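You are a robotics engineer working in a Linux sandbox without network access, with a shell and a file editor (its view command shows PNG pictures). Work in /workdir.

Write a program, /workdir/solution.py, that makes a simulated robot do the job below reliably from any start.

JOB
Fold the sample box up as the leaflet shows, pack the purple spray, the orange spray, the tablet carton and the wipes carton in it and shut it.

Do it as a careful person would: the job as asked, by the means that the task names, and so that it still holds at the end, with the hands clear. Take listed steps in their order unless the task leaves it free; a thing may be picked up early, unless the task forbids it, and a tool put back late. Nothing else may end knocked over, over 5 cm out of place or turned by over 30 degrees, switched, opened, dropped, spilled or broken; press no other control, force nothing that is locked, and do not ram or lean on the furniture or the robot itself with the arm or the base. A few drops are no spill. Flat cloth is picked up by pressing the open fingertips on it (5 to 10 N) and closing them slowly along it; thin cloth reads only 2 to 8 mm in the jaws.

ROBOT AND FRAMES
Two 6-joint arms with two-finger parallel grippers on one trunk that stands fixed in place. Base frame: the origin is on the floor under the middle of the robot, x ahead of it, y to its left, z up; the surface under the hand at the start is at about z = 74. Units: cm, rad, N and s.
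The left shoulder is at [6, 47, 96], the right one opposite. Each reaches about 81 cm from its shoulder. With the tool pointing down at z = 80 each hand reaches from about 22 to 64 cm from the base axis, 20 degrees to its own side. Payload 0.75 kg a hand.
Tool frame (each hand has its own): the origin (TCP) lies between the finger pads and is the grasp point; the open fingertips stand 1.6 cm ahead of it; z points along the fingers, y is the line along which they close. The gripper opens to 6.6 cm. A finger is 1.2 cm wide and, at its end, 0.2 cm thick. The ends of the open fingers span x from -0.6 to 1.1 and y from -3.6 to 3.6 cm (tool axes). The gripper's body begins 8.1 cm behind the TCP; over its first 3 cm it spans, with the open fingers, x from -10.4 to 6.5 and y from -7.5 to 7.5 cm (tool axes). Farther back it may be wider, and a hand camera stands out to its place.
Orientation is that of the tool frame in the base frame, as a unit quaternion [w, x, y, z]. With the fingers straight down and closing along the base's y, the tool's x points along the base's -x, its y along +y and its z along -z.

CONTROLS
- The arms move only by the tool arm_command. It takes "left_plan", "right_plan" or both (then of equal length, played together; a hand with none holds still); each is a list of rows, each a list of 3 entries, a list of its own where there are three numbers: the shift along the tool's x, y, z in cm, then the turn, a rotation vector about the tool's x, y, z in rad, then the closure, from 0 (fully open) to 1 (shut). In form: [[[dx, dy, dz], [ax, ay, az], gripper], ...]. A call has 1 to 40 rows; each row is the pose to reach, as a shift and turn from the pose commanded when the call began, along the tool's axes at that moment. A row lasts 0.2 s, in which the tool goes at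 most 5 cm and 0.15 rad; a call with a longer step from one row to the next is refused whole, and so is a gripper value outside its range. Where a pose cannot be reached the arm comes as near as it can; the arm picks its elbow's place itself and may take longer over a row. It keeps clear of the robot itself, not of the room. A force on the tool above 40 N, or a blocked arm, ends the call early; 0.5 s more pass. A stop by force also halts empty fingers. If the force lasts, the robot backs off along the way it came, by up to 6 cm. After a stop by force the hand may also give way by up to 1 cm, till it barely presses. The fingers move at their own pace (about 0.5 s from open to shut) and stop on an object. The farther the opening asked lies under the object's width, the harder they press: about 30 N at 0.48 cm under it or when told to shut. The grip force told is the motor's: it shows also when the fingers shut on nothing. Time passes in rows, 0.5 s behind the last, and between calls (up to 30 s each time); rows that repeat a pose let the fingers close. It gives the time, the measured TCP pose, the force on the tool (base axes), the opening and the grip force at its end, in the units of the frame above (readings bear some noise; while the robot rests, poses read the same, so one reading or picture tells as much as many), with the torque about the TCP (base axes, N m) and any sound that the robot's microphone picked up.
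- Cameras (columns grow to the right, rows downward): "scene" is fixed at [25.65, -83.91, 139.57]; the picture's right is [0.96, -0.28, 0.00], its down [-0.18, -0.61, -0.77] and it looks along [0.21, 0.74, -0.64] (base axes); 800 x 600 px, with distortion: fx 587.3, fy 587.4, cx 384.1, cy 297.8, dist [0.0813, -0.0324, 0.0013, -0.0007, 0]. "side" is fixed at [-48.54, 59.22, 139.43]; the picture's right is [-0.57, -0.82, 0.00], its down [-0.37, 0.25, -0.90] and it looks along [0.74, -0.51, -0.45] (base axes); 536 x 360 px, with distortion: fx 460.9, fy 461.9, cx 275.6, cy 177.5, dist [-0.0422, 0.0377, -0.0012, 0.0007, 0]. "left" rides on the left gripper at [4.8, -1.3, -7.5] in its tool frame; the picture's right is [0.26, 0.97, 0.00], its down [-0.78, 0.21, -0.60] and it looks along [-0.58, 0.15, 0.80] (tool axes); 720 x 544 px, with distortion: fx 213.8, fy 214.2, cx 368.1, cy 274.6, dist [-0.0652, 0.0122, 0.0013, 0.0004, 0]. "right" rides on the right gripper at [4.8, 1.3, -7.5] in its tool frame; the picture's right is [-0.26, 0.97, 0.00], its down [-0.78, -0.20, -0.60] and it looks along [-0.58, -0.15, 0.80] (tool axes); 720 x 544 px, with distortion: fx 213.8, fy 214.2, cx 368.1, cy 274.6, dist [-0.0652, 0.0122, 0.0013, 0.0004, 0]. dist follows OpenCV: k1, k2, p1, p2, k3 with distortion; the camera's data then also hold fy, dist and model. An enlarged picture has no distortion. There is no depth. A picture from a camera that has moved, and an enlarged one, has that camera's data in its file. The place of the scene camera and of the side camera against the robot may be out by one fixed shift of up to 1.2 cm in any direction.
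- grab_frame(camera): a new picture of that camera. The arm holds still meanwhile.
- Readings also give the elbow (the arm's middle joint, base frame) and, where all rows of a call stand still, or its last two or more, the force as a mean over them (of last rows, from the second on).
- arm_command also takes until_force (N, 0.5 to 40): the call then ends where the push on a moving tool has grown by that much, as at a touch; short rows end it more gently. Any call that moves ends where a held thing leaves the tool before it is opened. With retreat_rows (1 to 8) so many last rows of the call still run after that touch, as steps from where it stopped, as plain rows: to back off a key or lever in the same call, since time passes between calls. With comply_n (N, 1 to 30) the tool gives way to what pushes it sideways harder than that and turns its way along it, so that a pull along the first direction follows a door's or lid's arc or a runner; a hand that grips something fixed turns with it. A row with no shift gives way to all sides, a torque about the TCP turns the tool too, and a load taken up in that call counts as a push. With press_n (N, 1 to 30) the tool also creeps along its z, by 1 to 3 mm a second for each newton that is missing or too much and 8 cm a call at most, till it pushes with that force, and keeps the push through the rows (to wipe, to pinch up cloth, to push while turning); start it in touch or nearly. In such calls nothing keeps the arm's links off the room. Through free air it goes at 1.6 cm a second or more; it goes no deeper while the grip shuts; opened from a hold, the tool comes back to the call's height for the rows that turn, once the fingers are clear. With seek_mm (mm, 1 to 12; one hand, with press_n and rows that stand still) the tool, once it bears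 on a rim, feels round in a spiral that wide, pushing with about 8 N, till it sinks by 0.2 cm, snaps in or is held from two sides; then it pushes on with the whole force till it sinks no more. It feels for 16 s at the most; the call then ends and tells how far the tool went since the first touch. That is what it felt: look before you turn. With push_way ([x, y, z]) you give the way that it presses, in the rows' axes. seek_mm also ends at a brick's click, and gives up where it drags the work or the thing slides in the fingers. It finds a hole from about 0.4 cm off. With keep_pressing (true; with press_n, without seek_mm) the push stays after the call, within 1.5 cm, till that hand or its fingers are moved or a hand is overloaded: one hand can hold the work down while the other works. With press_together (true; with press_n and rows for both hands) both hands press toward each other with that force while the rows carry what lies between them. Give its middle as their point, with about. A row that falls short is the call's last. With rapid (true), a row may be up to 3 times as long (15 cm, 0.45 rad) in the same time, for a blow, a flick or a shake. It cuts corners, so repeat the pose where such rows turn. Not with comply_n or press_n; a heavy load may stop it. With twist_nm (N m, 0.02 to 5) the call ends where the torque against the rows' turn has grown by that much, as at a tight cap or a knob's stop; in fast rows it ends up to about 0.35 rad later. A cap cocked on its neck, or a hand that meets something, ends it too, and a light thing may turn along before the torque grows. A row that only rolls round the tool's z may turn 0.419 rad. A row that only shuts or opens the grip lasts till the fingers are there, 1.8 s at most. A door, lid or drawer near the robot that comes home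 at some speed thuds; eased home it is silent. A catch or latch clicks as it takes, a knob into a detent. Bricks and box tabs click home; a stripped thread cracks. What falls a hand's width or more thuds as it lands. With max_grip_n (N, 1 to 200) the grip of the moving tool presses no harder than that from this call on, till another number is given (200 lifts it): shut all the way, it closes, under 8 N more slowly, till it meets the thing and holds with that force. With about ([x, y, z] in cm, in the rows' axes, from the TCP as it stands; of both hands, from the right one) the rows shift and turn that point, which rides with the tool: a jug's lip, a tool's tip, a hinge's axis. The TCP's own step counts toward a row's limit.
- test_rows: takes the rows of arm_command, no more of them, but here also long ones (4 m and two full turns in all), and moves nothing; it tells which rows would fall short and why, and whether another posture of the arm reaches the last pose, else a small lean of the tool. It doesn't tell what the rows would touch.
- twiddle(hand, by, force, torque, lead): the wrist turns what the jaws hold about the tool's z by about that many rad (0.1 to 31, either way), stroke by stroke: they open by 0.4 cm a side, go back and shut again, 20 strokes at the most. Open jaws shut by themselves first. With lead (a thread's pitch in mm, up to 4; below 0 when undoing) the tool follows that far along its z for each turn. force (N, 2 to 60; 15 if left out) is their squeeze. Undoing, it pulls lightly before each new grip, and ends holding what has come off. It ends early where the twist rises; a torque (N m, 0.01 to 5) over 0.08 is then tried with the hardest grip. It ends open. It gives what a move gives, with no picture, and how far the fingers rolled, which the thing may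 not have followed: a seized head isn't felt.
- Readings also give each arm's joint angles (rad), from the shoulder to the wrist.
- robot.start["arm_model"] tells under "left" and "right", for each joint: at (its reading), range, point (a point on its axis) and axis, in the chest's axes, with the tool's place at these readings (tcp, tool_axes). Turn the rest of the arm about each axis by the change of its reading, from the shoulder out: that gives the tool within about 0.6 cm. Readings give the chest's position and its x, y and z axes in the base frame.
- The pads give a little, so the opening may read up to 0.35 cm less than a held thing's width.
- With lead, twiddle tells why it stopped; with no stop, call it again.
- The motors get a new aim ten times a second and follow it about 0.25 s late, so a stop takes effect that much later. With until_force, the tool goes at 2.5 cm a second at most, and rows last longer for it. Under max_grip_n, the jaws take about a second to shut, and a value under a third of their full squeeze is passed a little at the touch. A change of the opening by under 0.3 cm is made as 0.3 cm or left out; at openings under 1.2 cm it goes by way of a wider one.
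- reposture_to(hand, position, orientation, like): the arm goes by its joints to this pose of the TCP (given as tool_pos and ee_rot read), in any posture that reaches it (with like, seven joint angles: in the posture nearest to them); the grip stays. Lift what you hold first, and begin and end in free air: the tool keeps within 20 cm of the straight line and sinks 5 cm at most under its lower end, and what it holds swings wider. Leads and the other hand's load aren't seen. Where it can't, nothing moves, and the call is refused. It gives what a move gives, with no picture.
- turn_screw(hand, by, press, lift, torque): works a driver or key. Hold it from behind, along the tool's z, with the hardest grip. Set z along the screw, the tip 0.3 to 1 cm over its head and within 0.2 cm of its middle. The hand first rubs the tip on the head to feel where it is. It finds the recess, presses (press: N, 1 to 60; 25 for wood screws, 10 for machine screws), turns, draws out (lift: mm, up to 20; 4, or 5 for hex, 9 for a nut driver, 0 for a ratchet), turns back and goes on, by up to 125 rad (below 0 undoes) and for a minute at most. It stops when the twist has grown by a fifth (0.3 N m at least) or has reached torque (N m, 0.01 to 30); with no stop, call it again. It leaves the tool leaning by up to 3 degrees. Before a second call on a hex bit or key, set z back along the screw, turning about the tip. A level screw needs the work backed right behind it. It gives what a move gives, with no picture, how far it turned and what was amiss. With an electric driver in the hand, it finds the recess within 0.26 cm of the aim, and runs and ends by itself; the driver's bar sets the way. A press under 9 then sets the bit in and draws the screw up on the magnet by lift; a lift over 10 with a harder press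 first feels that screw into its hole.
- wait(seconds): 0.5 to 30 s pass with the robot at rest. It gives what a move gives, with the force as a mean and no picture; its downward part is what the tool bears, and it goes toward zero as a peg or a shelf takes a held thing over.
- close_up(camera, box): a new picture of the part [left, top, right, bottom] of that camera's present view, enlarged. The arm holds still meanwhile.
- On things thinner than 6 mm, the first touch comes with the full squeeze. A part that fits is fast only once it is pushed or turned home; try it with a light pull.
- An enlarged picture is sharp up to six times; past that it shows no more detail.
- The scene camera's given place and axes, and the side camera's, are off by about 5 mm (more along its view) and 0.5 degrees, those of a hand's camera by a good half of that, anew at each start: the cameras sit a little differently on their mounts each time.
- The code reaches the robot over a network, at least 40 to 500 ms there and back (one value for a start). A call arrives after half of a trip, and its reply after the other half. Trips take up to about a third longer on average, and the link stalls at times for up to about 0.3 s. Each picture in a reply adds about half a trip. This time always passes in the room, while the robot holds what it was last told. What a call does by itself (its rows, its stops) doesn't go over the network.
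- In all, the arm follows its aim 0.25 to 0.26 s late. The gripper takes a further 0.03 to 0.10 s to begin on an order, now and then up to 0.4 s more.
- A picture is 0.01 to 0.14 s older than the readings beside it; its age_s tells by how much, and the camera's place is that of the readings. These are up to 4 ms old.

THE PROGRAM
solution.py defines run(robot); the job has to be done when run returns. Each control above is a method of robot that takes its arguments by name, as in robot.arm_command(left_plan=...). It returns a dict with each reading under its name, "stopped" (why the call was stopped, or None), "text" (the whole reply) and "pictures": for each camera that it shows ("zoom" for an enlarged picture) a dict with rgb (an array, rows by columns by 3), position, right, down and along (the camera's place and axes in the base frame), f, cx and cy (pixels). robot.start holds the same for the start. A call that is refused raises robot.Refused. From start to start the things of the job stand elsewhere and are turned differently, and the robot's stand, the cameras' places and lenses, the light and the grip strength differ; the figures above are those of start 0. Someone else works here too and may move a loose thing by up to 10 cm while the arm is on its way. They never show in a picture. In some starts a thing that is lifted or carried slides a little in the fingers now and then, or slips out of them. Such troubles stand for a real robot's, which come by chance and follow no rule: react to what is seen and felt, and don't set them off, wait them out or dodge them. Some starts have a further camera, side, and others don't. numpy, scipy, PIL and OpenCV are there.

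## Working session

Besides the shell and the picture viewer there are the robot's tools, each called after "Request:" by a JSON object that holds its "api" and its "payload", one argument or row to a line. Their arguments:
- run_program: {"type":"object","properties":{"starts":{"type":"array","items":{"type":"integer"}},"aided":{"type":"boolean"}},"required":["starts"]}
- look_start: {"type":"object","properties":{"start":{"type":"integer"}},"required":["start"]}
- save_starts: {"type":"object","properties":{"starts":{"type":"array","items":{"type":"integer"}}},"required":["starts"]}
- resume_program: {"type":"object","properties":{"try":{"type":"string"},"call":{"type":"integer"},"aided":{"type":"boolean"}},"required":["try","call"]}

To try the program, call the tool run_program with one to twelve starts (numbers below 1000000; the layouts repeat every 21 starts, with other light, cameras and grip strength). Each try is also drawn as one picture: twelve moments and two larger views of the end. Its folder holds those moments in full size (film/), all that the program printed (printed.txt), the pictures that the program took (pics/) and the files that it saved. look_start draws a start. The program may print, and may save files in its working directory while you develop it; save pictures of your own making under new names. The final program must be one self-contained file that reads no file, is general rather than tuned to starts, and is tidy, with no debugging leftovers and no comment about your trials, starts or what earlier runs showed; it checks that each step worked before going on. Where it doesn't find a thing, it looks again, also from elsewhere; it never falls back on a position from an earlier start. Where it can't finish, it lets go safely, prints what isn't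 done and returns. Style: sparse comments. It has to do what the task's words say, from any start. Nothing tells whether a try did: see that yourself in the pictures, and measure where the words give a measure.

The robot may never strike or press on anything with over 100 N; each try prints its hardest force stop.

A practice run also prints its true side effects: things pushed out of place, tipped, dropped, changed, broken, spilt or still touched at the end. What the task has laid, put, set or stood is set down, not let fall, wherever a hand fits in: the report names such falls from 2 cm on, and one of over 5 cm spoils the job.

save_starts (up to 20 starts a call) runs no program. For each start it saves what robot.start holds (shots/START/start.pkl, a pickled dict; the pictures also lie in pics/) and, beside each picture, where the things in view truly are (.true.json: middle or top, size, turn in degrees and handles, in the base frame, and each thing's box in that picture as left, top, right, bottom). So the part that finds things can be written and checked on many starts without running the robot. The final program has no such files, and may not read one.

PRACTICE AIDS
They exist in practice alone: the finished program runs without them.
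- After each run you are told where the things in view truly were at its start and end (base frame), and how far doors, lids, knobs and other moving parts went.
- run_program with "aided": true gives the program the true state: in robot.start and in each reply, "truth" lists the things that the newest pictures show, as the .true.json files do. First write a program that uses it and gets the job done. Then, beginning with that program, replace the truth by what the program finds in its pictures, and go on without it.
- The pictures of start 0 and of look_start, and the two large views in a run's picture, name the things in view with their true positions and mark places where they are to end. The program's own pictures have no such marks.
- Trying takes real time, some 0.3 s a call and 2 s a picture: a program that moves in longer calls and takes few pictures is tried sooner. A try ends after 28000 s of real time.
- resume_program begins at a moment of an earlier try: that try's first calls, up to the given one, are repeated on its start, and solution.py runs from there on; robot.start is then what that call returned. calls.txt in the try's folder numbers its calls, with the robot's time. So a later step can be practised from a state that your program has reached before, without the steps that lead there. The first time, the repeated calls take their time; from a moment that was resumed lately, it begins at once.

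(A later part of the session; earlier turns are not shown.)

```bash
cd /workdir; cat src/c_box.py src/f_plan.py
```

```text
# ---------------------------------------------------------------- the box and the hand as shapes

CARD = 0.3
Panel = namedtuple('Panel', 'parent hinge out outline')


def box_panels():
    """The blank, laid flat: +y is the front, -y the lid; '+' names the side at +x."""
    def whole(half):
        return half + [(-x, y) for x, y in half[::-1]]

    spec = {
        'floor': (None, (0, 0), (0, 0), whole([(9.65, -8.15), (9.65, 8.15)])),
        'front': ('floor', (0, 8.15), (0, 1), whole([(9.7, 8.15), (9.7, 12.95)])),
        'rim': ('front', (0, 12.95), (0, 1), whole([(9.35, 12.95), (9.3, 13.64)])),
        'inner': ('rim', (0, 13.64), (0, 1), whole([(9.3, 13.64), (9.0, 18.2), (6.9, 18.2), (6.8, 18.48),
                                                    (3.8, 18.48), (3.67, 18.2)])),
        'back': ('floor', (0, -8.15), (0, -1), whole([(9.7, -8.15), (9.7, -12.98)])),
        'lid': ('back', (0, -12.98), (0, -1), whole([(9.18, -12.98), (9.18, -28.3)])),
        'flap': ('lid', (0, -28.3), (0, -1), whole([(8.65, -28.3), (7.5, -32.25)])),
    }
    paired = {
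        'side': ('floor', (9.65, 0), (1, 0), [(9.65, -7.83), (14.42, -7.83), (14.42, 7.83), (9.65, 7.83)]),
        'fore ear': ('side', (12, 7.83), (0, 1), [(9.9, 7.83), (14.2, 7.83), (14.2, 11.7), (13.2, 13.72), (9.9, 13.72)]),
        'rear ear': ('side', (12, -7.83), (0, -1),
                     [(9.9, -7.83), (14.2, -7.83), (14.2, -11.45), (13.2, -13.4), (9.9, -13.4)]),
        'wing': ('lid', (9.18, -22), (1, 0), [(9.18, -13.0), (11.5, -15.3), (13.1, -18), (13.1, -26.1), (9.18, -27.6)]),
    }
    for name, (parent, hinge, out, outline) in paired.items():
        for mark, m in (('+', (1, 1)), ('-', (-1, 1))):
            spec[name + mark] = (parent + mark * (parent == 'side'), np.multiply(hinge, m), np.multiply(out, m),
                                 np.multiply(outline, m))
    panels = {}
    for name, (parent, hinge, out, outline) in spec.items():
        outline = np.array(outline, float)
        if cv2.contourArea(outline.astype('f4'), True) < 0:
            outline = outline[::-1]
        panels[name] = Panel(parent, np.array([*hinge, CARD / 2]), np.array([*out, 0.0]),
                             np.column_stack([outline, np.full(len(outline), CARD / 2)]))
    return panels


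def panel_points(panel):
    corners = panel.outline
    points = [np.linspace(a, b, int(np.linalg.norm(b - a) / 0.5) + 1, endpoint=False)
              for a, b in zip(corners, np.roll(corners, -1, 0))]
    low, high = corners.min(0), corners.max(0)
    inside = [(x, y, CARD / 2) for x in np.arange(low[0] + 1, high[0], 1.2) for y in np.arange(low[1] + 1, high[1], 1.2)
              if cv2.pointPolygonTest(corners[:, :2].astype('f4'), (x, y), False) > 0]
    return np.vstack(points + [np.reshape(inside, (-1, 3))])


PANELS = box_panels()
PANEL_POINTS = {name: panel_points(panel) for name, panel in PANELS.items()}
CREASES = [name for name in PANELS if name != 'floor']


@functools.lru_cache(256)
def panel_frames(angles):
    """For each panel (R, t) from the flat blank into the box's frame."""
    frames = {'floor': (np.eye(3), np.zeros(3))}
    for name, angle in zip(CREASES, angles):
        panel = PANELS[name]
        R, t = frames[panel.parent]
        fold = about(np.cross(panel.out, UP), angle)
        frames[name] = (R @ fold, R @ (panel.hinge - fold @ panel.hinge) + t)
    return frames


class Box:
    """Where the box stands and how far each crease is folded (degrees)."""

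    def __init__(self, x, y, yaw, angles=None):
        self.x, self.y, self.yaw = x, y, yaw
        self.angles = dict(angles or dict.fromkeys(CREASES, 0.0))

    @property
    def origin(self):
        return np.array([self.x, self.y, TABLE])

    @property
    def R(self):
        return about(UP, self.yaw)

    def world(self, points):
        return np.asarray(points) @ self.R.T + self.origin

    def local(self, points):
        return (np.asarray(points) - self.origin) @ self.R

    def poses(self, poses):
        R = self.R
        return [Pose(R @ a.p + self.origin, R @ a.R, a.w, R @ a.push) for a in poses]

    def folded(self, change):
        return Box(self.x, self.y, self.yaw, {**self.angles, **change})

    def frames(self):
        return panel_frames(tuple(self.angles[name] for name in CREASES))

    def at(self, name, flat):
        R, t = self.frames[name]
        return np.asarray(flat) @ R.T + t

    def points(self, names=PANELS):
        return np.vstack([self.at(name, PANEL_POINTS[name]) for name in names])

    def top(self):
        return self.points()[:, 2].max()


def block(xs, ys, zs):
    return np.array(list(itertools.product(xs, ys, zs)), float)


FINGER = np.vstack([block((TIP_X - TIP_HALF, TIP_X + TIP_HALF), (0, TIP_THICK), (TIP_Z,)),
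                    block((-2.6, 2.4), (0.55, 2.45), (-3.8,)), block((-2.95, 2.85), (0.7, 2.7), (-5.3,)),
                    block((-2.0, 2.0), (0.9, 2.8), (-7.8,))])
HOUSING = [block((-1.9, 1.9), (-7.6, 7.6), (-7.7, -10.3)), block((-3.4, 3.4), (-7.6, 7.6), (-9.8, -10.3)),
           block((1.8, 6.5), (-2.7, 2.7), (-7.3, -9.9)), block((-4.2, 3.2), (-3.6, 3.6), (-9.0, -23.0)),
           np.vstack([block((-10.2,), (-2.4, 2.4), (-9.8,)), block((-11.4,), (-2.4, 2.4), (-12.2,)),
                      block((-7.4, -4.0), (-2.4, 2.4), (-14.2,)), block((-4.0,), (-2.4, 2.4), (-11.5,))])]
FINGER_FACES = ConvexHull(FINGER).equations
HOUSING_FACES = [ConvexHull(part).equations for part in HOUSING]
HOUSING_POINTS = np.vstack(HOUSING)
HOUSING_CLOUD = np.unique([(a + b) / 2 for part in HOUSING for a in part for b in part], axis=0)


def finger_corners(w):
    one = FINGER + [0, w / 2, 0]
    return np.vstack([one, one * [1, -1, 1]])


def finger_gap(pose, points):
    """About how far the nearest of the points is from the fingers (below 0: inside)."""
    local = (points - pose.p) @ pose.R
    local[:, 1] = np.abs(local[:, 1]) - pose.w / 2
    return (local @ FINGER_FACES[:, :3].T + FINGER_FACES[:, 3]).max(1).min(initial=99)


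def housing_gap(pose, points):
    local = (points - pose.p) @ pose.R
    local = local[(local[:, 2] < -2) & (np.abs(local[:, :2]) < 16).all(1)]
    return min((local @ faces[:, :3].T + faces[:, 3]).max(1).min(initial=99) for faces in HOUSING_FACES)


def hands_gap(a, b):
    """About how far two hands are from each other."""
    gaps = []
    for one, other in ((a, b), (b, a)):
        points = np.vstack([finger_corners(one.w), HOUSING_CLOUD]) @ one.R.T + one.p
        gaps += [housing_gap(other, points), finger_gap(other, points)]
    return min(gaps)


# ---------------------------------------------------------------- choosing and reaching a way to work

Option = namedtuple('Option', 'cost poses folds touches pin args reach team', defaults=([], None, None, 57.0, None))
Choice = namedtuple('Choice', 'hand option hold shift')
PLATFORM_X, PLATFORM_TOP = 18.3, 87.0
WORK_X, WORK_Y = 58.0, -44.0
LEANS = (0, 12, -12, 24, -24, 34, -34, 42, -42)
DOWN = frame(-UP, EY)


def other(hand):
    return HANDS[hand == 'left']


def attitudes(leans):
    """(lean, orientation) of a hand that points down, leaning and spun every way."""
    return [(lean, about([cosd(heading), sind(heading), 0], lean) @ about(UP, spin) @ DOWN) for lean in leans
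            for heading in range(0, 360 if lean else 1, 45) for spin in range(0, 360, 45)]


def hand_corners(pose):
    return np.vstack([finger_corners(pose.w), HOUSING_POINTS]) @ pose.R.T + pose.p


def shifted(pose, by):
    return pose._replace(p=pose.p + by, push=(0, 0, 0))


def lifted(pose, height):
    """The pose raised till no part of the hand is lower than height."""
    return shifted(pose, UP * max(0.0, height - hand_corners(pose)[:, 2].min()))


def standing(point, R, w=0.0):
    """The pose whose fingertips just stand on point."""
    pose = Pose(point - R @ [TIP_X, 0, TIP_Z], R, w)
    return shifted(pose, UP * (point[2] - (finger_corners(w) @ R[2]).min() - pose.p[2]))


class Planner:
    """Picks the hands, their leans and, if need be, a better place for the box; takes the hands there."""

    def __init__(self, body):
        self.body = body
        self.box = self.home = self.table_edge = None
        self.things, self.platform = np.zeros((0, 3)), PLATFORM_X

    def clear_height(self):
        return max(self.box.top, 4.0) + 2.5

    def hover(self, pose):
        return lifted(pose, self.clear_height())

    def clears_box(self, option):
        others = [n for n in PANELS if n not in option.touches]
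        steps = list(zip(option.poses, option.folds))
        for pose, folds in (steps[0], steps[-1]):
            steps += [(blend(pose, self.hover(pose), f), folds) for f in (0.25, 0.5, 0.75)]
        for pose, folds in steps:
            box = self.box.folded(folds)
            raised = box.points(others)
            if ((HOUSING_POINTS @ pose.R[2]).min() + pose.p[2] < 1.3 or housing_gap(pose, box.points()) < 0.8
                    or finger_gap(pose, raised[raised[:, 2] > 0.5]) < 0.3):
                return False
        return True

    def in_room(self, points):
        """Whether the points stay over the near part of the table or over ground that the blank has covered."""
        X, Y, height = self.home.local(points).T
        x, y = points[:, 0] - 0.4 * height, points[:, 1] + 1.3 * height
        return (((x < WORK_X) & (y > WORK_Y)) | ((X - 0.4 * height < 15.5) & (Y + 1.3 * height > -33.5) & (y > WORK_Y - 4))).all()

    def clears_room(self, poses):
        for pose in poses:
            corners = hand_corners(pose)
            if not self.in_room(corners):
                return False
            if len(self.things) and min(housing_gap(pose, self.things), finger_gap(pose, self.things)) < 0.5:
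                return False
        return True

    def strain(self, hand, poses, shifts, reach):
        """For each shift of the poses, how near the arm comes to its limits (inf: beyond them)."""
        arm = self.body.arm[hand]
        p = np.array([a.p for a in poses]) + shifts[:, None]
        q = arm.solve(p, np.broadcast_to([a.R for a in poses], p.shape + (3,)))
        slack = arm.slack(q).min(1)
        smooth = (np.abs(np.diff(q, axis=1)) < 2.0).all((1, 2))
        span = (Arm.UPPER + Arm.FORE) * np.cos((q[..., 2] - Arm.CRANK) / 2)
        stretching = np.clip(np.diff(span[:, :-1]), 0, 4.0 if reach < 55 else 2.5) * (reach < 56)
        beyond = np.maximum((span[:, 1:-1] + stretching).max(1) - reach, span.max(1) - 58.5)
        cost = (np.maximum(0.25 - slack, 0) * 6) ** 2 + (np.maximum(beyond + 6, 0) / 4) ** 2
        return np.where((slack > 0.06) & smooth & (beyond < 0), cost, np.inf)

    def places(self):
        """Shifts of the box that keep it on ground that it has covered or toward the robot."""
        points = self.box.world(self.box.points()[::3])
        shifts = [np.zeros(3)]
        for x, y in itertools.product(np.arange(-15, 13, 1.5), range(-12, 13, 2)):
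            shift = np.array([x, y, 0.0])
            if (np.hypot(x, y) > 1 and self.in_room(points + shift) and self.box.x + x > self.table_edge + 5
                    and points[:, 0].min() + x > 12 and points[:, 1].max() + y < max(self.home.y + 20, 12)):
                if not len(self.things) or np.linalg.norm(
                        (points + shift)[:, None, :2] - self.things[::4, :2], axis=2).min() > 1.2:
                    shifts.append(shift)
        return np.array(shifts)

    def ranked(self, hand, options, shifts, toll):
        """(cost for each shift, option, its poses in the room) of the options in reach, the cheapest first."""
        found = []
        for option in options:
            placed = self.box.poses([self.hover(option.poses[0]), *option.poses, self.hover(option.poses[-1])])
            cost = option.cost + toll + self.strain(hand, placed, shifts, option.reach)
            if option.pin is not None:
                cost[self.box.world(option.pin)[0] + shifts[:, 0] < self.table_edge + 1] = np.inf
            if np.isfinite(cost.min()):
                corners = np.vstack([hand_corners(pose) for pose in placed])
                cost[corners[corners[:, 2] < PLATFORM_TOP, 0].min(initial=99) + shifts[:, 0] < self.platform] = np.inf
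            if np.isfinite(cost.min()):
                found.append((cost, option, placed))
        return sorted(found, key=lambda entry: entry[0].min())

    def choose(self, options, hands=HANDS, holds=(), may_shift=True):
        """The best way to do one of the options, with the other hand at one of the holds if any are given."""
        shifts = self.places() if may_shift else np.zeros((1, 3))
        toll = np.where(shifts.any(1), 1.5 + 0.15 * np.linalg.norm(shifts, axis=1), 0)
        pairs, verdicts = [], {}
        for hand in hands:
            work = self.ranked(hand, options, shifts, toll)
            rest = self.ranked(other(hand), holds, shifts, 0) if holds and work else [(0 * toll, None, [])]
            costs = np.array([b[0] for b in rest]).reshape(-1, len(shifts))
            pairs += [(least, hand, a, b) for a in work for b, least in zip(rest, (a[0] + costs).min(1)) if least < np.inf]

        def usable(option):
            if id(option) not in verdicts:
                verdicts[id(option)] = option is None or self.clears_box(option)
            return verdicts[id(option)]

        best, choice, patience = np.inf, None, 4000
        for least, hand, (cost, option, placed), (more, hold, held) in sorted(pairs, key=lambda pair: pair[0]):
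            if least >= best or not patience:
                break
            if hold and hold.team != option.team or not (usable(option) and usable(hold)):
                continue
            patience -= 1
            if hold and any(hands_gap(a, b) < 2.0 for b in held[:2] for a in placed[::-1]):
                continue
            cost = cost + more
            for k in np.argsort(cost)[:30]:
                if cost[k] < best and self.clears_room([shifted(a, shifts[k]) for a in placed + held]):
                    best, choice = cost[k], Choice(hand, option, hold, shifts[k])
        if not choice:
            raise Trouble('no hand can get there')
        return choice

    def go(self, hand, poses, **options):
        """Move through poses that are given in the box's frame."""
        self.body.move({hand: self.box.poses(poses)}, **options)

    def route(self, hand, goal):
        """A way to a pose in free air, by the joints and over the box."""
        arm = self.body.arm[hand]
        height = TABLE + (self.clear_height() if self.box else 15.0) - 0.3
        start = lifted(self.body.pose(hand), height)
        a, b = arm.solve(start.p, start.R), arm.solve(goal.p, goal.R)
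        if min(arm.slack(a), arm.slack(b)) < 0:
            raise Trouble(f'the {hand} arm cannot get over the box')
        steps = np.linspace(0, 1, int(np.abs(b - a).max() / 0.12) + 2)[1:-1]
        return [start] + [lifted(Pose(*arm.place(a + (b - a) * f), start.w + (goal.w - start.w) * f), height)
                          for f in steps] + [goal]

    def travel(self, hand, goal):
        self.body.rezero(hand)
        self.body.arm[hand].trail = []
        self.body.move({hand: self.route(hand, goal)}, step=4.0, swing=0.13)
        self.body.arm[hand].trail = []

    def park(self, hand):
        goal = Pose(np.array([27.0, 36.0 * self.body.arm[hand].side, 98.0]), DOWN)
        if np.linalg.norm(self.body.pose(hand).p - goal.p) > 3:
            self.travel(hand, goal)

    def come_over(self, hand, pose):
        """Bring the hand over a pose that is given in the box's frame; the other one makes way if need be."""
        goal = self.box.poses([self.hover(pose)])[0]
        there = self.body.pose(other(hand))
        if min(hands_gap(a, there) for a in self.route(hand, goal)) < 2.0:
            self.park(other(hand))
        self.travel(hand, goal)
```

```bash
cd /workdir; sed -n 1,300p src/g_fold.py
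```

```text
# ---------------------------------------------------------------- folding

PIN_FORCE, HOLD_FORCE, FOLD_GRIP, MOST_TILT = 21.0, 16.0, 14.5, 46.0
YIELD, SET = 15.0, 0.62
FRONT_CHAIN = ['front', 'rim', 'inner']
LID_NAMES = ['back', 'lid', 'flap', 'wing+', 'wing-', 'rear ear+', 'rear ear-'] #DEBUG
LOCKED = {'front': 90.0, 'rim': 79.0, 'inner': 100.0}


def rest_of(bent):
    """Where a crease comes to rest after it has been bent that far."""
    return SET * max(bent - YIELD, 0)


class Section:
    """A cut across a chain of parallel creases: s runs outward from the first one, h up from the table."""

    def __init__(self, chain, along, lean, side):
        self.chain, self.along, self.lean, self.side = chain, along, lean, side
        panel = PANELS[chain[0]]
        self.out = panel.out
        self.axis = np.cross(self.out, UP)
        self.foot = panel.hinge * [1, 1, 0] + self.axis * along
        last = PANEL_POINTS[chain[-1]] - self.foot
        self.lengths = np.diff([(PANELS[name].hinge - self.foot) @ self.out for name in chain]
                               + [(last[np.abs(last @ self.axis) < 0.8] @ self.out).max()])

    def faces(self, angles):
        """Points (panel, face, place along it, s and h) on the outer and the inner face of each panel."""
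        a = np.cumsum([angles[name] for name in self.chain])
        ways, normals = np.column_stack([cosd(a), sind(a)]), np.column_stack([-sind(a), cosd(a)])
        spans = ways * self.lengths[:, None]
        middles = (np.cumsum(spans, 0) - spans + [0, CARD / 2])[:, None] + np.linspace(0, 1, 49)[:, None] * spans[:, None]
        return np.stack([middles + normals[:, None] * face for face in (-CARD / 2, CARD / 2)], 1)

    def place(self, tip, tilt, w, force=0.0, finger=-1):
        """The pose with the inner (-1) or the outer (1) fingertip at tip."""
        R = about(self.axis, tilt) @ about(self.out, self.lean) @ frame(-UP, self.out * self.side)
        return tip_pose(self.foot + self.out * tip[0] + UP * tip[1], R, w, finger * self.side, -UP * force)

    @staticmethod
    def reach(points, tip, tilt):
        """How far points are from the inner fingertip along the jaws and up the finger."""
        s, h = (np.reshape(points, (-1, 2)) - tip).T
        return s * cosd(tilt) + h * sind(tilt), h * cosd(tilt) - s * sind(tilt)

    def width(self, points, tip, tilt):
        """The opening at which the outer finger touches."""
        across, up = self.reach(points, tip, tilt)
        return (across - TIP_THICK - FACE_LEAN * np.maximum(up, 0))[up > -0.05].max(initial=0)


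class Stroke(Section):
    """One finger pins the panel beside a crease; the other takes the flap's edge and the hand rolls over the pin."""
    LEVEL = -np.degrees(CARD / 6.0)

    def __init__(self, box, chain, along, lean, side, goal):
        super().__init__(chain, along, lean, side)
        self.start = {name: box.angles[name] for name in chain}
        faces = self.faces(self.start)
        self.flat = faces[-1, 0, -1, 1] < 1.5
        self.pin = np.array([max(self.width(faces, [0, CARD], self.LEVEL) + 0.45 - OPEN, -4.6), CARD])
        self.course = self.plan_course(max(goal - sum(self.start.values()), 2.0))
        self.bent = sum(self.start.values()) + self.course[-1][0]
        self.gained = len(chain) * rest_of(self.bent / len(chain)) - sum(self.start.values())

    def folds(self, gain):
        return {name: angle + max(gain, 0) / len(self.chain) for name, angle in self.start.items()}

    def pose(self, tilt, w, force=0.0, height=0.0):
        return self.place(self.pin + [0, height], tilt, w, force)

    def plan_course(self, rise):
        """(fold gained, tilt, opening) as the edge sticks to the finger, as far as the hand may tilt."""
        depth = self.reach(self.faces(self.start)[-1, 0, -1], self.pin, self.LEVEL)[1][0]
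        course, tilt = [], self.LEVEL
        for gain in np.linspace(0, rise, int(rise / 2.5) + 2):
            faces = self.faces(self.folds(gain))
            span = faces[-1, 0, -1] - self.pin
            sticking = np.degrees(np.arctan2(span[1], span[0]) - np.arcsin(min(depth / np.hypot(*span), 1)))
            steep = sum(self.start.values()) + gain
            tilt = max(tilt, sticking if steep < 80 else 0, steep - 78)
            if tilt > MOST_TILT and steep - MOST_TILT < 60:
                break
            tilt = min(tilt, MOST_TILT)
            across, up = self.reach(faces[-1], self.pin, tilt)
            touch = faces[-1].reshape(-1, 2)[np.argmax(np.where(up > -0.05, across - FACE_LEAN * up, -9))]
            if gain and (np.hypot(*touch) < 2.4 or (across + FACE_LEAN * up)[up > 0].min(initial=9) < 0.5):
                break
            course.append((gain, tilt, self.width(faces, self.pin, tilt)))
        return course

    def option(self, cost):
        keys = [self.course[len(self.course) // 2], self.course[-1]]
        first = self.pose(self.LEVEL, OPEN)
        last = self.pose(*keys[1][1:], height=1.0) if self.flat else first
        poses = [first] + [self.pose(tilt, w) for _, tilt, w in keys] + [last]
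        gains = [0] + [k[0] for k in keys] + [self.gained]
        return Option(cost, poses, [self.folds(g) for g in gains], self.chain, self.foot + self.out * self.pin[0], self,
                      52.5 if self.flat else 54.5)


class Prise(Section):
    """The outer finger, leaning back like a ramp, slips under the front flap and lifts it."""
    TILT, DEPTH, RAMP = -40, 1.6, 54

    def __init__(self, along, lean, side):
        super().__init__(FRONT_CHAIN, along, lean, side)
        self.states = [{'front': a, 'rim': min(a / 2, 12), 'inner': min(a / 2, 12)} for a in np.linspace(7, 58, 13)]
        tips = [np.array([11.2, 0.15]), np.array([9.3, 0.15])]
        for state in self.states:
            steep = max(sum(state.values()), self.RAMP)
            tips.append(self.faces(state)[-1, 0, -1] - self.DEPTH * np.array([cosd(steep), sind(steep)]) + [0.16, -0.13])
        self.poses = [self.place(tip, self.TILT, 5.0, finger=1) for tip in tips]
        self.states = [{}, {}] + self.states

    def option(self, cost, team):
        keys = [0, 1, 8, -1]
        return Option(cost, [self.poses[k] for k in keys], [self.states[k] for k in keys], FRONT_CHAIN, None, self, team=team)


class Roll(Section):
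    """The inner finger takes the inner wall over; the outer one follows behind the front wall, at the gap."""
    # front fold, top fold, tilt, depth, gap, push
    KEYS = [(55, 25, -26, 1.6, -9, 6), (89, 36, -22, 1.5, -9, 6), (92, 66, -16, 1.3, 0.3, 13), (91, 95, -10, 1.2, 0.6, 13),
            (91, 122, -4, 1.2, 0.3, 14), (91, 150, 5, 1.2, 0, 8), (91, 180, 5, 1.2, 0, 0)]

    def __init__(self, box, along, lean, side):
        super().__init__(FRONT_CHAIN, along, lean, side)
        front, top = box.angles['front'], box.angles['rim'] + box.angles['inner']
        keys = [(front, top, -26, 1.5, -9, 0)] + [key for key in self.KEYS if key[0] + key[1] > front + top + 15]
        self.poses, self.states = [], []
        for f in np.linspace(0, len(keys) - 1, 5 * len(keys) - 4):
            front, top, tilt, depth, gap, push = [np.interp(f, range(len(keys)), column) for column in zip(*keys)]
            state = {'front': front, 'rim': min(0.75 * top, 90), 'inner': max(0.25 * top, top - 90)}
            faces, steep = self.faces(state), max(front + top, 112 + tilt)
            tip = faces[-1, 0, -1] - depth * np.array([cosd(steep), sind(steep)]) - [TIP_THICK * (steep > 180), 0]
            pose = self.place(tip, tilt, np.clip(self.width(faces, tip, tilt) + gap, 0.3, OPEN))
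            self.poses.append(pose._replace(push=push * (UP * cosd(steep) - self.out * sind(steep))))
            self.states.append(state)
        self.poses.insert(0, shifted(self.poses[0], self.out * 1.2))
        self.states.insert(0, self.states[0])

    def option(self, cost):
        keys = [0, *range(6, len(self.poses), 5)]
        return Option(cost, [self.poses[k] for k in keys], [self.states[k] for k in keys],
                      FRONT_CHAIN + ['fore ear+', 'fore ear-'], None, self, 55.0)


def lid_state(total):
    back = np.interp(total, (0, 50, 100, 125, 160, 168, 180), (0, 50, 90, 90, 84, 84, 90))
    return {'back': back, 'lid': total - back}


class Lift:
    """The hand takes a wing, which pivots between the fingertips, and draws the back wall up by it."""

    def __init__(self, box, mark, side, tilt):
        self.args, wing, sign = (mark, side, tilt), 'wing' + mark, int(mark + '1')
        self.states, self.poses = [], []
        for f in np.linspace(0, 1, 19):
            state = {'back': box.angles['back'] * (1 - f) + 90 * f, 'lid': box.angles['lid'] * (1 - f) + 3 * f}
            point = box.folded(state).at(wing, [11.3 * sign, -19.8, CARD / 2])
            R = about(-EX, tilt - 45 * (1 - f)) @ frame(-UP, EX * side)
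            outward = UP * sind(state['back']) - EY * cosd(state['back'])
            self.states.append(state)
            self.poses.append(Pose(point - R @ [TIP_X, 0, TIP_Z], R, 0.0, 2 * outward))

    def option(self, cost):
        keys = [0, 9, 18, 11]
        return Option(cost, [self.poses[k]._replace(w=2.5 * (k in (0, 11))) for k in keys], [self.states[k] for k in keys],
                      ['wing' + self.args[0]], None, self.args)


class Push(Section):
    """Shut fingers take the lid over from behind."""
    HELD = 148

    def __init__(self, box, lean, side, tilt):
        super().__init__(['back', 'lid'], 0, lean, side)
        back, lid = box.angles['back'], box.angles['lid']
        self.tilt, self.totals = tilt, np.linspace(back + lid - 9, 180, 36)
        self.states, self.poses = [], []
        for total in self.totals:
            lean = np.interp(total, (60, 180), (tilt, -10))
            steep, state = max(total, 112 + lean), lid_state(total)
            if state['lid'] < lid:
                state = {'back': total - lid, 'lid': lid}
            tip = self.faces(state)[1, 0, -1] - np.interp(total, (40, 95), (3.8, 3.0)) * np.array([cosd(steep), sind(steep)])
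            self.poses.append(self.place(tip + [0.2 * sind(steep), 0], lean, 0.0))
            self.states.append(state)
        self.first = shifted(self.poses[0], self.out * 3.0)

    def option(self, cost):
        keys = [0, *np.searchsorted(self.totals, (75, 110, self.HELD)), -1]
        return Option(cost, [self.first] + [self.poses[k] for k in keys], [{}] + [self.states[k] for k in keys],
                      ['lid', 'flap'], None, self)


def ear_pose(box, ear, angle, R, gap=0.0):
    """The pose in which the shut fingers touch an ear from outside when it stands at that angle."""
    panel, there = PANELS[ear], box.folded({ear: angle})
    point = there.at(ear, [np.sign(panel.hinge[0]) * 12.55, panel.hinge[1] + panel.out[1] * 4.2, 0])
    outward = -there.frames[ear][0][:, 2]
    pose = standing(point, R)
    tip = finger_corners(0)[finger_corners(0)[:, 2] > 0] @ R.T + pose.p
    upper = finger_corners(0)[finger_corners(0)[:, 2] == FINGER[4, 2]] @ R.T + pose.p
    part = 1.5 / np.maximum(upper[:, 2] - tip[:, 2], 1.5)
    shape = np.vstack([tip, tip + (upper - tip) * part[:, None]])
    return shifted(pose, outward * (gap - ((shape - point) @ outward).min()))


class Folder:
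    def __init__(self, planner, eyes):
        self.plan, self.eyes, self.body = planner, eyes, planner.body

    def prepare(self, make_options, hands=HANDS, make_holds=list):
        """Choose how to work, move the box if that helps, come over the place and look once more."""
        for _ in range(4):
            choice = self.plan.choose(make_options(), hands, make_holds())
            if choice.shift.any():
                self.drag(choice.shift)
                continue
            before = self.plan.box
            if choice.hold:
                self.plan.come_over(other(choice.hand), choice.hold.poses[0])
            else:
                self.plan.park(other(choice.hand))
            self.plan.come_over(choice.hand, choice.option.poses[0])
            if choice.hold:
                self.plan.come_over(other(choice.hand), choice.hold.poses[0])
            self.eyes.look(choice.hand)
            if np.linalg.norm(self.plan.box.origin - before.origin) < 1.0:
                return choice
        raise Trouble('the box does not stay where it is put')

    def attempt(self, action, *args):
        """Do a step; if a move in it is stopped, get both hands clear and look again."""
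        try:
            return action(*args)
        except Stopped as why:
            print(why)
            self.plan.platform += 0.6 * ("robot's body" in str(why))
            for hand in HANDS:
                self.get_clear(hand)
            self.eyes.look(HANDS[1])

    def get_clear(self, hand):
        """Go back along the way that the hand has come, then up."""
        arm = self.body.arm[hand]
        trail = arm.trail
        for _ in range(4):
            self.body.rezero(hand)
            here = self.body.pose(hand)
            apart = [np.linalg.norm(a.p - here.p) + 10 * np.linalg.norm(rotvec(a.R.T @ here.R)) for a in trail]
            trail = trail[:np.argmin(apart)] if trail else []
            back = [here] + [a._replace(w=max(a.w, here.w), push=np.multiply(a.push, 0.5)) for a in trail[::-2]]
            arm.trail = []
            try:
                return self.body.move({hand: back + [lifted(back[-1], TABLE + self.plan.clear_height())]})
            except Stopped as why:
                print(why)

    def come_down(self, hand, pose, stop=0.8):
        self.body.arm[hand].trail = []
        self.plan.go(hand, [self.plan.hover(pose), shifted(pose, UP * stop)])
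        self.body.trim(hand)

    def holds(self, spots, folds=({},)):
        """Ways to press on the floor with shut fingers."""
        return [Option((lean / 40) ** 2 + 0.2 * rank, [standing(np.array([*spot, CARD]), R)] * len(folds), folds,
                       pin=np.array([*spot, 0.0]), reach=55.0)
                for rank, spot in enumerate(spots) for lean, R in attitudes((0, 18, 32, 44))]

    def hold_down(self, choice, force=HOLD_FORCE):
        hand, pose = other(choice.hand), choice.hold.poses[0]
        self.come_down(hand, pose)
        self.plan.go(hand, [pose, pose._replace(push=-UP * force)], step=0.5)

    def let_up(self, hand):
        pose = self.body.arm[hand].want
        self.body.arm[hand].trail = []
        self.body.move({hand: [shifted(pose, UP * 0.6), lifted(pose, TABLE + self.plan.clear_height())]})
        self.body.arm[hand].trail = []

    def drag(self, shift):
        by = shift @ self.plan.box.R
        options = []
        for spin, lean in itertools.product(range(0, 360, 45), LEANS):
            pose = standing(UP * CARD, about(UP, spin) @ about(EY, lean) @ DOWN, 5.0)
            if self.plan.clears_box(Option(0, [pose], [{}])):
                options.append(Option((lean / 30) ** 2, [pose, shifted(pose, by)], [{}]))
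        hand, option, *_ = self.plan.choose(options, may_shift=False)
        start, end = option.poses
        self.plan.park(other(hand))
        self.plan.come_over(hand, start)
        self.eyes.look(hand)
        self.come_down(hand, start)
        press = -UP * 10
        self.plan.go(hand, [start, start._replace(push=press), end._replace(push=press)], step=1.0)
```

```bash
cd /workdir; sed -n 300,540p src/g_fold.py; cat exp/truth_eyes.py exp/m1.py exp/m10.py exp/raw.py mock.py tmp/t2.py
```

```text
        self.plan.go(hand, [start, start._replace(push=press), end._replace(push=press)], step=1.0)
        self.let_up(hand)
        self.plan.box = Box(*(self.plan.box.origin + shift)[:2], self.plan.box.yaw, self.plan.box.angles)
        self.eyes.look(hand)

    def stroke(self, chain, spots, goal, grip=FOLD_GRIP):
        """Roll a flap toward the angle goal, as far as one stroke goes."""
        def options():
            strokes = [(rank, Stroke(self.plan.box, chain, along, lean, side, goal))
                       for rank, along in enumerate(spots) for lean in LEANS for side in (1, -1)]
            return [s.option(0.1 * rank + (s.lean / 30) ** 2) for rank, s in strokes]

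        hand, option, *_ = self.prepare(options)
        stroke = Stroke(self.plan.box, chain, option.args.along, option.args.lean, option.args.side, goal)
        level, course, go = stroke.LEVEL, stroke.course, self.plan.go
        self.come_down(hand, stroke.pose(level, OPEN))
        go(hand, [stroke.pose(level, OPEN), stroke.pose(level, OPEN, PIN_FORCE)], step=0.5)
        pressed = [stroke.pose(tilt, w, np.interp(stroke.bent - course[-1][0] + gain, (110, 150), (PIN_FORCE, 15)))
                   for gain, tilt, w in course]
        log = ''
        if stroke.flat:
            tight = course[-1][2] - 1.0
            go(hand, [pressed[0]._replace(w=tight)], max_grip_n=8)
            tilts = np.array([tilt for _, tilt, _ in course])
            for low, high, force in ((-9, 2, 8), (2, 16, grip - 1.5), (16, 28, grip - 4.5), (28, 99, grip - 7.5)):
                part = [a._replace(w=tight) for a, tilt in zip(pressed, tilts) if low < tilt <= high]
                if part:
                    go(hand, part, max_grip_n=force)
                    log += f' {self.eyes.angle(chain):.0f}/{self.body.opening(hand)}/{self.body.squeeze(hand):.0f}N'
            w = self.body.opening(hand)
            self.body.arm[hand].want = self.body.arm[hand].want._replace(w=w)
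            back = [stroke.pose(tilts[-1], min(w + more, OPEN), 12) for more in (0.3, 0.6, 0.9)]
        else:
            go(hand, [a._replace(w=a.w - 0.2) for a in pressed], max_grip_n=25)
            log += f' {self.eyes.angle(chain):.0f}/{self.body.opening(hand)}({course[-1][2]:.2f})/{self.body.squeeze(hand):.0f}N'
            back = [a._replace(push=-UP * 12) for a, c in zip(pressed, course) if c[0] > stroke.gained - 20][::-1]
            back.append(stroke.pose(level, min(back[-1].w + 0.6, OPEN), 12))
        go(hand, back)
        self.let_up(hand)
        self.plan.box = self.plan.box.folded(stroke.folds(stroke.gained))
        self.eyes.look(hand)
        self.eyes.note(f'{hand} lean {stroke.lean} plan {stroke.bent:.0f}{log}', chain)
        return stroke.bent

    def crease(self, chain, low, high, bend, most=178):
        """Bend again and again till the creases rest between low and high degrees in all."""
        wanted = (low + high) / 2
        goal = wanted / SET + YIELD * len(chain)
        for _ in range(8):
            if sum(self.plan.box.angles[name] for name in chain) >= low:
                return
            if (self.attempt(bend, min(goal, most)) or 0) > min(goal, most) - 3:
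                goal = min(goal, most) + (wanted - sum(self.plan.box.angles[name] for name in chain)) / SET
                most += 4
        raise Trouble(f'the {chain[0]} does not stay up')

    def raise_flap(self, chain, spots, low, high, most=178):
        self.crease(chain, low, high, lambda goal: self.stroke(chain, spots, goal), most)

    def sweep_ear(self, ear, goal):
        """One hand holds the floor down; the other's shut fingers take the ear round."""
        def sweep(R, count):
            box = self.plan.box
            angles = np.linspace(box.angles[ear], goal, count)
            return [ear_pose(box, ear, angles[0], R, 0.9)] + [ear_pose(box, ear, a, R) for a in angles[1:]], angles

        def options():
            found = []
            for lean, R in attitudes((0, 18, 32)):
                poses, angles = sweep(R, 4)
                found.append(Option((lean / 30) ** 2, poses, [{ear: a} for a in angles], [ear, PANELS[ear].parent], None, R))
            return found

        end = PANELS[ear].out[1]
        spots = [(0, -end * 4), (-np.sign(PANELS[ear].hinge[0]) * 4, -end * 3), (0, -end * 7), (0, 0)]
        choice = self.prepare(options, HANDS, lambda: self.holds(spots))
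        self.hold_down(choice)
        poses, angles = sweep(choice.option.args, 16)
        self.come_down(choice.hand, poses[0])
        self.plan.go(choice.hand, poses, step=1.0)
        bent = self.eyes.angle([ear]), self.eyes.angle([PANELS[ear].parent])
        self.plan.go(choice.hand, [a for a, angle in zip(poses, angles) if angle > rest_of(goal) - 25][::-1], step=1.5)
        self.let_up(choice.hand)
        self.let_up(other(choice.hand))
        self.plan.box = self.plan.box.folded({ear: rest_of(goal)})
        self.eyes.look(choice.hand)
        self.eyes.note(f'{choice.hand} ear plan {goal:.0f} bent {bent}', [ear, PANELS[ear].parent])
        return goal

    def fold_ear(self, ear, low=76, high=102):
        self.crease([ear], low, high, lambda goal: self.sweep_ear(ear, goal))

    def wall_grips(self, marks='+-', tilt=-8):
        """Ways to take a side wall between the fingers."""
        found = []
        for mark, along, lean, side in itertools.product(marks, (0, -3, 3), LEANS, (1, -1)):
            cut = Section(['side' + mark], along, lean, side)
            R = about(cut.axis, tilt) @ about(cut.out, lean) @ frame(-UP, cut.out * side)
            pose = standing(cut.foot - cut.out * 2 * sind(tilt) + UP * 2.0, R)._replace(w=5.0)
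            found.append(Option((lean / 30) ** 2, [pose, shifted(pose, UP * 3)], [{}], cut.chain, reach=55.0, team=mark))
        return found

    def straighten(self, mark):
        """Pinch a side wall upright."""
        hand, option, *_ = self.prepare(lambda: self.wall_grips(mark, 3))
        grip = option.poses[0]
        self.come_down(hand, grip)
        self.plan.go(hand, [grip, grip._replace(w=0.0), grip._replace(w=0.0), grip], max_grip_n=200)
        self.let_up(hand)
        self.eyes.look(hand)
        self.eyes.note(f'{hand} straighten', ['side+', 'side-'])

    def prise_front(self):
        """One hand lifts the box by a side wall, so that the other gets a finger under the front flap."""
        def options():
            return [Prise(along * sign, lean, side).option((lean / 30) ** 2 + (8 - along) / 3, mark)
                    for mark, sign in (('+', 1), ('-', -1)) for along in (8.0, 2.5) for lean in LEANS[:7] for side in (1, -1)]

        choice = self.prepare(options, HANDS, self.wall_grips)
        hand, holder, poses, go = choice.hand, other(choice.hand), choice.option.args.poses, self.plan.go
        self.come_down(hand, poses[0])
        go(hand, poses[:1])
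        grip = choice.hold.poses[0]
        self.come_down(holder, grip)
        shut = grip._replace(w=0.0)
        go(holder, [grip, shut, shut, shifted(shut, UP * 2.8)], step=1.0, max_grip_n=200)
        self.eyes.note(f'  lifted {holder} {choice.hold.team} op {self.body.opening(holder)} N {self.body.squeeze(holder)}', ['side+', 'side-'])
        self.eyes.zoom((0, 12, 1))
        go(hand, poses[1:2], step=0.7)
        go(holder, [shut, shut._replace(push=-UP * 14)], step=1.0)
        self.eyes.note('  down', FRONT_CHAIN + ['side+', 'side-'])
        go(hand, poses[2:], step=1.0)
        self.eyes.note('  up', FRONT_CHAIN + ['side+', 'side-'])
        go(hand, poses[-2:4:-1] + [shifted(poses[5], EY * 2.5)], step=1.5)
        self.let_up(hand)
        go(holder, [shut, grip, grip])
        self.let_up(holder)
        self.plan.box = self.plan.box.folded({'front': rest_of(58)})
        self.eyes.look(hand)
        self.eyes.note(f'{hand} prise', FRONT_CHAIN + ['side+', 'side-'])

    def roll_front(self):
        def options():
            return [Roll(self.plan.box, 0, lean, side).option((lean / 30) ** 2) for lean in LEANS for side in (1, -1)]

        choice = self.prepare(options, HANDS, lambda: self.holds([(0, -3), (0, -5.5), (4, -3), (-4, -3)]))
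        hand, chosen = choice.hand, choice.option.args
        push = Roll(self.plan.box, chosen.along, chosen.lean, chosen.side)
        self.hold_down(choice, PIN_FORCE)
        self.come_down(hand, push.poses[0])
        for a in range(2, len(push.poses), 5):
            self.plan.go(hand, push.poses[a:a + 5], step=1.0, max_grip_n=30)
            st = push.states[a:a + 5][-1]
            self.eyes.note(f'  {st["front"]:.0f},{st["rim"]:.0f} op {self.body.opening(hand)} N {self.body.squeeze(hand)} F {np.round(self.body.reply[hand + "_force"])} {self.body.reply.get("sound", "")}', FRONT_CHAIN + ['side+', 'side-', 'fore ear+', 'fore ear-'])
        pinch, clicks = push.poses[-1]._replace(w=0.3), self.body.clicks
        self.plan.go(hand, [pinch] * 3)
        self.plan.go(hand, [pinch] * 3, max_grip_n=10)
        for force, depth in ((13, 0), (18, 0.3), (22, 0.7), (22, 1.2)):
            self.plan.go(hand, [shifted(pinch, -UP * depth)._replace(push=-UP * force)] * 2)
            self.eyes.note(f'  seat op {self.body.opening(hand)} N {self.body.squeeze(hand)} clicks {self.body.clicks}', FRONT_CHAIN)
            if self.body.clicks >= clicks + 2:
                break
        self.plan.go(hand, [shifted(pinch, -UP * depth)._replace(w=2.4)] * 2, max_grip_n=200)
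        self.let_up(hand)
        self.let_up(other(hand))
        self.plan.box = self.plan.box.folded(LOCKED)
        self.eyes.look(hand)
        self.eyes.note(f'{hand} front lean {chosen.lean}', FRONT_CHAIN)

    def lift_lid(self):
        def options():
            return [Lift(self.plan.box, *args).option(args[2] / 30) for args in itertools.product('+-', (1, -1), (20, 28, 36, 44))]

        folds = [{}, {'back': 90, 'lid': 5}, {}]
        choice = self.prepare(options, HANDS, lambda: self.holds([(0, -2), (0, 0), (-4, -1), (4, -1), (-5, 2), (5, 2)], folds))
        hand, go = choice.hand, self.plan.go
        lift = Lift(self.plan.box, *choice.option.args)
        self.hold_down(choice)
        grip = shifted(lift.poses[0], 0)
        self.come_down(hand, grip._replace(w=2.5))
        go(hand, [grip._replace(w=2.5)] + [grip] * 5, max_grip_n=12)
        for a in (0, 7, 14):
            go(hand, lift.poses[a:a + 7], step=1.5)
            self.eyes.zoom((0, -10, 5), 100, 'side')
            self.eyes.note(f'  lifted {lift.args} op {self.body.opening(hand)} {lift.states[a:a + 7][-1]["back"]:.0f}', LID_NAMES)
        loose = shifted(lift.poses[11], 0)._replace(w=2.5)
        go(hand, lift.poses[:10:-1], step=1.5)
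        go(hand, [loose, loose, shifted(loose, -loose.R[:, 2] * 4)], step=1.5, max_grip_n=200)
        self.plan.box = self.plan.box.folded({'back': rest_of(88)})
        self.let_up(hand)
        self.let_up(other(hand))
        self.eyes.look(hand)
        self.eyes.zoom((0, -10, 5), 100, 'side')
        self.eyes.note('lift', LID_NAMES)

    def push_lid(self):
        def options():
            return [Push(self.plan.box, lean, side, tilt).option((lean / 30) ** 2 + (tilt + 65) / 20)
                    for lean in LEANS[:7] for side in (1, -1) for tilt in (-65, -55, -45)]

        def holds():
            return [Option((lean / 40) ** 2 + abs(x) / 6, [standing(np.array([x, 7.6, 5.2]), R)] * 3, [{}, lid_state(Push.HELD), {}],
                           FRONT_CHAIN + ['fore ear+', 'fore ear-'], reach=55.0)
                    for x in (0, -3, 3) for lean, R in attitudes((32, 44, 54))]

        choice = self.prepare(options, HANDS, holds)
        hand, go, chosen = choice.hand, self.plan.go, choice.option.args
        self.eyes.zoom((0, -10, 5), 100, 'side')
        self.eyes.note('before', LID_NAMES)
        push = Push(self.plan.box, chosen.lean, chosen.side, chosen.tilt)
        self.hold_down(choice)
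        self.come_down(hand, push.first)
        held = np.searchsorted(push.totals, Push.HELD)
        for part in np.array_split(range(held), 5):
            go(hand, [push.poses[k] for k in part], step=1.5)
            self.eyes.zoom((0, -5, 5), 100, 'side')
            self.eyes.note(f'  held {push.totals[part[-1]]:.0f} {chosen.lean} {chosen.tilt}', LID_NAMES)
        hold = choice.hold.poses[0]
        go(other(hand), [shifted(hold, UP * 0.8), shifted(hold, UP * 3 + EY * 8)])
        for a in range(held, len(push.poses), 2):
            go(hand, push.poses[a:a + 2], step=1.5)
            self.eyes.zoom((0, 0, 5), 60, 'side')
            self.eyes.note(f'  {push.totals[a:a + 2][-1]:.0f} F {np.round(self.body.reply[hand + "_force"])} {self.body.clicks}', LID_NAMES)
        go(hand, [push.poses[-1]._replace(push=-UP * 15)] * 2)
        self.eyes.zoom((0, 0, 5), 60, 'side')
        self.eyes.note(f'  pressed {self.body.clicks}', LID_NAMES)
        self.plan.box = self.plan.box.folded(lid_state(180))
        self.let_up(hand)
        self.eyes.zoom((0, 0, 5), 60, 'side')
        self.eyes.note('lid', LID_NAMES)
TRUE = {'front': 'front wall', 'rim': 'wall top', 'inner': 'inner wall', 'back': 'back wall', 'lid': 'lid', 'flap': 'lid flap'}
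for m, sd in (('+', 'left'), ('-', 'right')):
    TRUE.update({'side' + m: sd + ' side', 'fore ear' + m: sd + ' front ear', 'rear ear' + m: sd + ' back ear', 'wing' + m: sd + ' lid wing'})
CAL9 = {'left': [-0.05, 0.49, 0.16, 0.06, -1.98, 0.02, -0.47, 0.07, 0.56, -0.36, 0.15, 0], 'right': [0.91, -0.19, -0.02, -2.82, -1.13, -1.08, -0.27, 0.09, 0.14, 0.11, 0.48, 0.04]}
np.set_printoptions(precision=2, suppress=True, linewidth=200)
def true_box(reply, old=None):
    T = {t['name']: t for t in reply.get('truth', [])}
    ang = dict(old.angles) if old else dict.fromkeys(CREASES, 0.)
    for k, n in TRUE.items():
        if 'sample box ' + n in T: ang[k] = T['sample box ' + n]['now']
    if 'sample box' not in T: return Box(old.x, old.y, old.yaw, ang)
    b = T['sample box']
    return Box(*b['centre'][:2], wrap(b['yaw'] - 180), ang)
def brief(box, names=None):
    return f'({box.x:.1f},{box.y:.1f},{box.yaw:.0f}) ' + ' '.join(f'{k}={v:.0f}' for k, v in box.angles.items() if (k in names if names else abs(v) > 1))
class TruthEyes:
    def __init__(self, plan):
        self.plan, self.body, self.robot = plan, plan.body, plan.body.robot
        for h in HANDS: self.body.arm[h].calibrate(np.array(CAL9[h]) * ([np.pi / 180] * 6 + [1] * 3 + [np.pi / 180] * 3))
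        plan.home = Box(38.3, -8.9, -4); plan.table_edge = 22.0
        plan.box = Box(*globals().get('BOX', (38.3, -8.9, -4))).folded(globals().get('ANGLES', {}))
        if type(self.robot).__name__ != 'Mock': plan.box = true_box(self.robot.start, plan.box)
    def look(self, hand):
        self.plan.box = true_box(self.robot.grab_frame(camera=hand), self.plan.box)
    def zoom(self, p=(0, 0, 2), half=70, cam='scene'):
        c = self.robot.start['pictures'].get(cam) or self.robot.grab_frame(camera=cam)['pictures'][cam]; v = self.plan.box.world(p) - c['position']
        u, w = c['cx'] + c['f'] * (v @ c['right']) / (v @ c['along']), c['cy'] + c['f'] * (v @ c['down']) / (v @ c['along'])
        self.plan.box = true_box(self.robot.close_up(camera=cam, box=[int(u - half), int(w - half * .75), int(u + half), int(w + half * .75)]), self.plan.box)
    def note(self, text, names=None):
        print(text, '|', brief(true_box(self.body.reply, self.plan.box), names))
    def angle(self, names):
        b = true_box(self.body.reply, self.plan.box); return round(sum(b.angles[n] for n in names))
def begin(robot):
    if 'left_joint angles' not in robot.start: robot.start = {**robot.wait(seconds=.5), **robot.start}
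    body = Body(robot); plan = Planner(body); eyes = TruthEyes(plan)
    return body, plan, eyes, Folder(plan, eyes)
def run(robot):
    body,plan,eyes,f=begin(robot)
    for m in '+-':
        f.raise_flap(['side' + m], (0, 3, -3, 5.5, -5.5), 83, 99, 164)
    for ear in ('fore ear+', 'fore ear-', 'rear ear+', 'rear ear-'):
        f.fold_ear(ear)
    for m in '+-':
        if plan.box.angles['side' + m] < 84: f.straighten(m)
    f.prise_front()
    f.roll_front()
    for m in '+-':
        f.raise_flap(['wing' + m], (0, 2, -2), 84, 94, 166)
    f.raise_flap(['flap'], (0, 3, -3), 84, 94, 166)
    eyes.zoom((0,-10,2),100)
BOX=(36.6,0.6,-3)
ANGLES={'side+':90,'side-':90,'fore ear+':90,'fore ear-':90,'rear ear+':90,'rear ear-':89,'wing+':88,'wing-':86,'flap':92.5,**LOCKED}
def run(robot):
    body,plan,eyes,f=begin(robot)
    eyes.look('right'); eyes.note('start')
    f.lift_lid()
    f.push_lid()
def raw(robot, body, hand, shift=(0, 0, 0), rot=(0, 0, 0), w=None, n=4, **kw):
    R = body.pose(hand).R
    w = body.opening(hand) if w is None else w
    rows = [[(R.T @ np.array(shift, float) * min((i + 1) / max(n - 1, 1), 1)).tolist(), (R.T @ np.array(rot, float) * min((i + 1) / max(n - 1, 1), 1)).tolist(), float(np.clip(1 - w / OPEN, 0, 1))] for i in range(n)]
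    body.read(robot.arm_command(**{hand + '_plan': rows}, **kw))
    return state(body, hand)
def state(body, hand):
    r = body.reply
    extra = [l for l in r['text'].split('\n') if not l.startswith(('left', 'right', 'chest', 'time_s', 'stops so', 'truth'))]
    return f"op {body.opening(hand)} N {body.squeeze(hand)} F {np.round(r[hand + '_force'])} z {body.pose(hand).p[2]:.2f} {str(extra)[:200]}"
"""kinematics-only stand-in to catch crashes and reach errors: python3 mock.py START [start.pkl]"""
import sys,json,runpy,os,pickle
exec(open('/workdir/exp/base.py').read()); exec(open('/workdir/exp/kin.py').read())
class Mock:
    class Refused(Exception): pass
    def __init__(s,n):
        s.start=pickle.load(open(f'/workdir/shots/{n}/start.pkl','rb')); T={}
        for c in ['scene','left','right','side']:
            for t in json.load(open(f'/workdir/shots/{n}/pics/000_{c}.true.json'))['things']: T[t['name']]=t
        s.start['truth']=list(T.values()); s.T=[]; s.t=0; s.K={h:Kin(h) for h in('left','right')}; s.calls=0
        s.cmd={h:(np.array(s.start[h+'_tool_pos']),DOWN) for h in s.K}; s.q={h:joints(s.start,h) for h in s.K}; s.g={h:0 for h in s.K}
    def rep(s):
        s.calls+=1; r={'stopped':None,'text':'time','time_s':round(s.t,1),'truth':s.T,'pictures':{}}
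        for h in s.K:
            q=s.q[h].copy(); q[1]+=0.018; p,R=s.K[h].fk(q)
            r.update({h+'_tool_pos':p.tolist(),h+'_ee_rot':quat(R),h+'_joint angles':np.insert(q,2,0).tolist(),h+'_force':[0,0,0],h+'_ft_torque':[0,0,0],h+'_opening':6.6*(1-s.g[h]),h+'_finger_force':0})
        return r
    def arm_command(s,left_plan=None,right_plan=None,**k):
        for h,P in(('left',left_plan),('right',right_plan)):
            if not P: continue
            assert 1<=len(P)<=40; p0,R0=s.cmd[h]; pp,RR=p0,R0
            for d,a,g in P:
                p,R=p0+R0@d,R0@rv(a); assert 0<=g<=1
                if np.linalg.norm(p-pp)>5 or np.linalg.norm(logR(RR.T@R))>.15: raise s.Refused(f'step {np.linalg.norm(p-pp)} {np.linalg.norm(logR(RR.T@R))}')
                q=s.K[h].ik(p,R,s.q[h]); assert q is not None,(h,p); s.q[h]=q; pp,RR=p,R; s.g[h]=g
            s.cmd[h]=(p,R); n=len(P)
        s.t+=n*.2+1; return s.rep()
    def reposture_to(s,hand,position,orientation,like=None):
        s.cmd[hand]=(np.array(position),quatR(orientation)); s.q[hand]=s.K[hand].ik(*s.cmd[hand]); assert s.q[hand] is not None; s.t+=2; return s.rep()
    def test_rows(s,**k): return {'text':'ok'}
    def wait(s,seconds): s.t+=seconds; return s.rep()
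    def grab_frame(s,camera): return {'pictures':{camera:s.start['pictures'][camera]},'truth':s.T}
    def close_up(s,camera,box): return {'pictures':{'zoom':s.start['pictures'][camera]},'truth':s.T}
if __name__=='__main__':
    m=Mock(int(sys.argv[1])); os.makedirs('/tmp/mk',exist_ok=True); os.chdir('/tmp/mk')
    runpy.run_path('/workdir/solution.py')['run'](m); print('mock ok',m.t,m.calls)
exec(open('/workdir/tmp/lib.py').read())
import pickle
class Rb:
    start=pickle.load(open('/workdir/shots/9/start.pkl','rb'))
body=Body(Rb); plan=Planner(body); f=Folder(plan,None)
plan.home=Box(38.3,-8.9,-4); plan.table_edge=22
A={n:90. for n in CREASES}; A.update(LOCKED); A.update(back=0.,lid=0.,flap=92.5); A['rear ear+']=A['rear ear-']=78.
plan.box=Box(40,-6.8,-5,A)
opts=[Lift(plan.box,lean,side).option((lean/30)**2) for lean in LEANS for side in (1,-1)]
sh=plan.places()
for c,o,pl in plan.ranked('right',opts,sh,0): print(o.args.lean,o.args.side,plan.clears_box(o),round(c[0],1),round(c.min(),1),sh[c.argmin()],np.isfinite(c).sum())
H=f.holds([(0, -2), (0, 0), (-4, -1), (4, -1)], [{}, lid_state(Lift.TOTAL), {}])
r=plan.ranked('left',H,sh,0); ok=[(c,o,pl) for c,o,pl in r if plan.clears_box(o)]; print(len(H),len(r),len(ok))
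for c,o,pl in plan.ranked('right',opts,sh,0):
    if plan.clears_box(o): print(o.args.lean,o.args.side,[round(max(min(hands_gap(a,b) for b in h[:2]) for _,_,h in ok[:150]),1) for a in pl])
```

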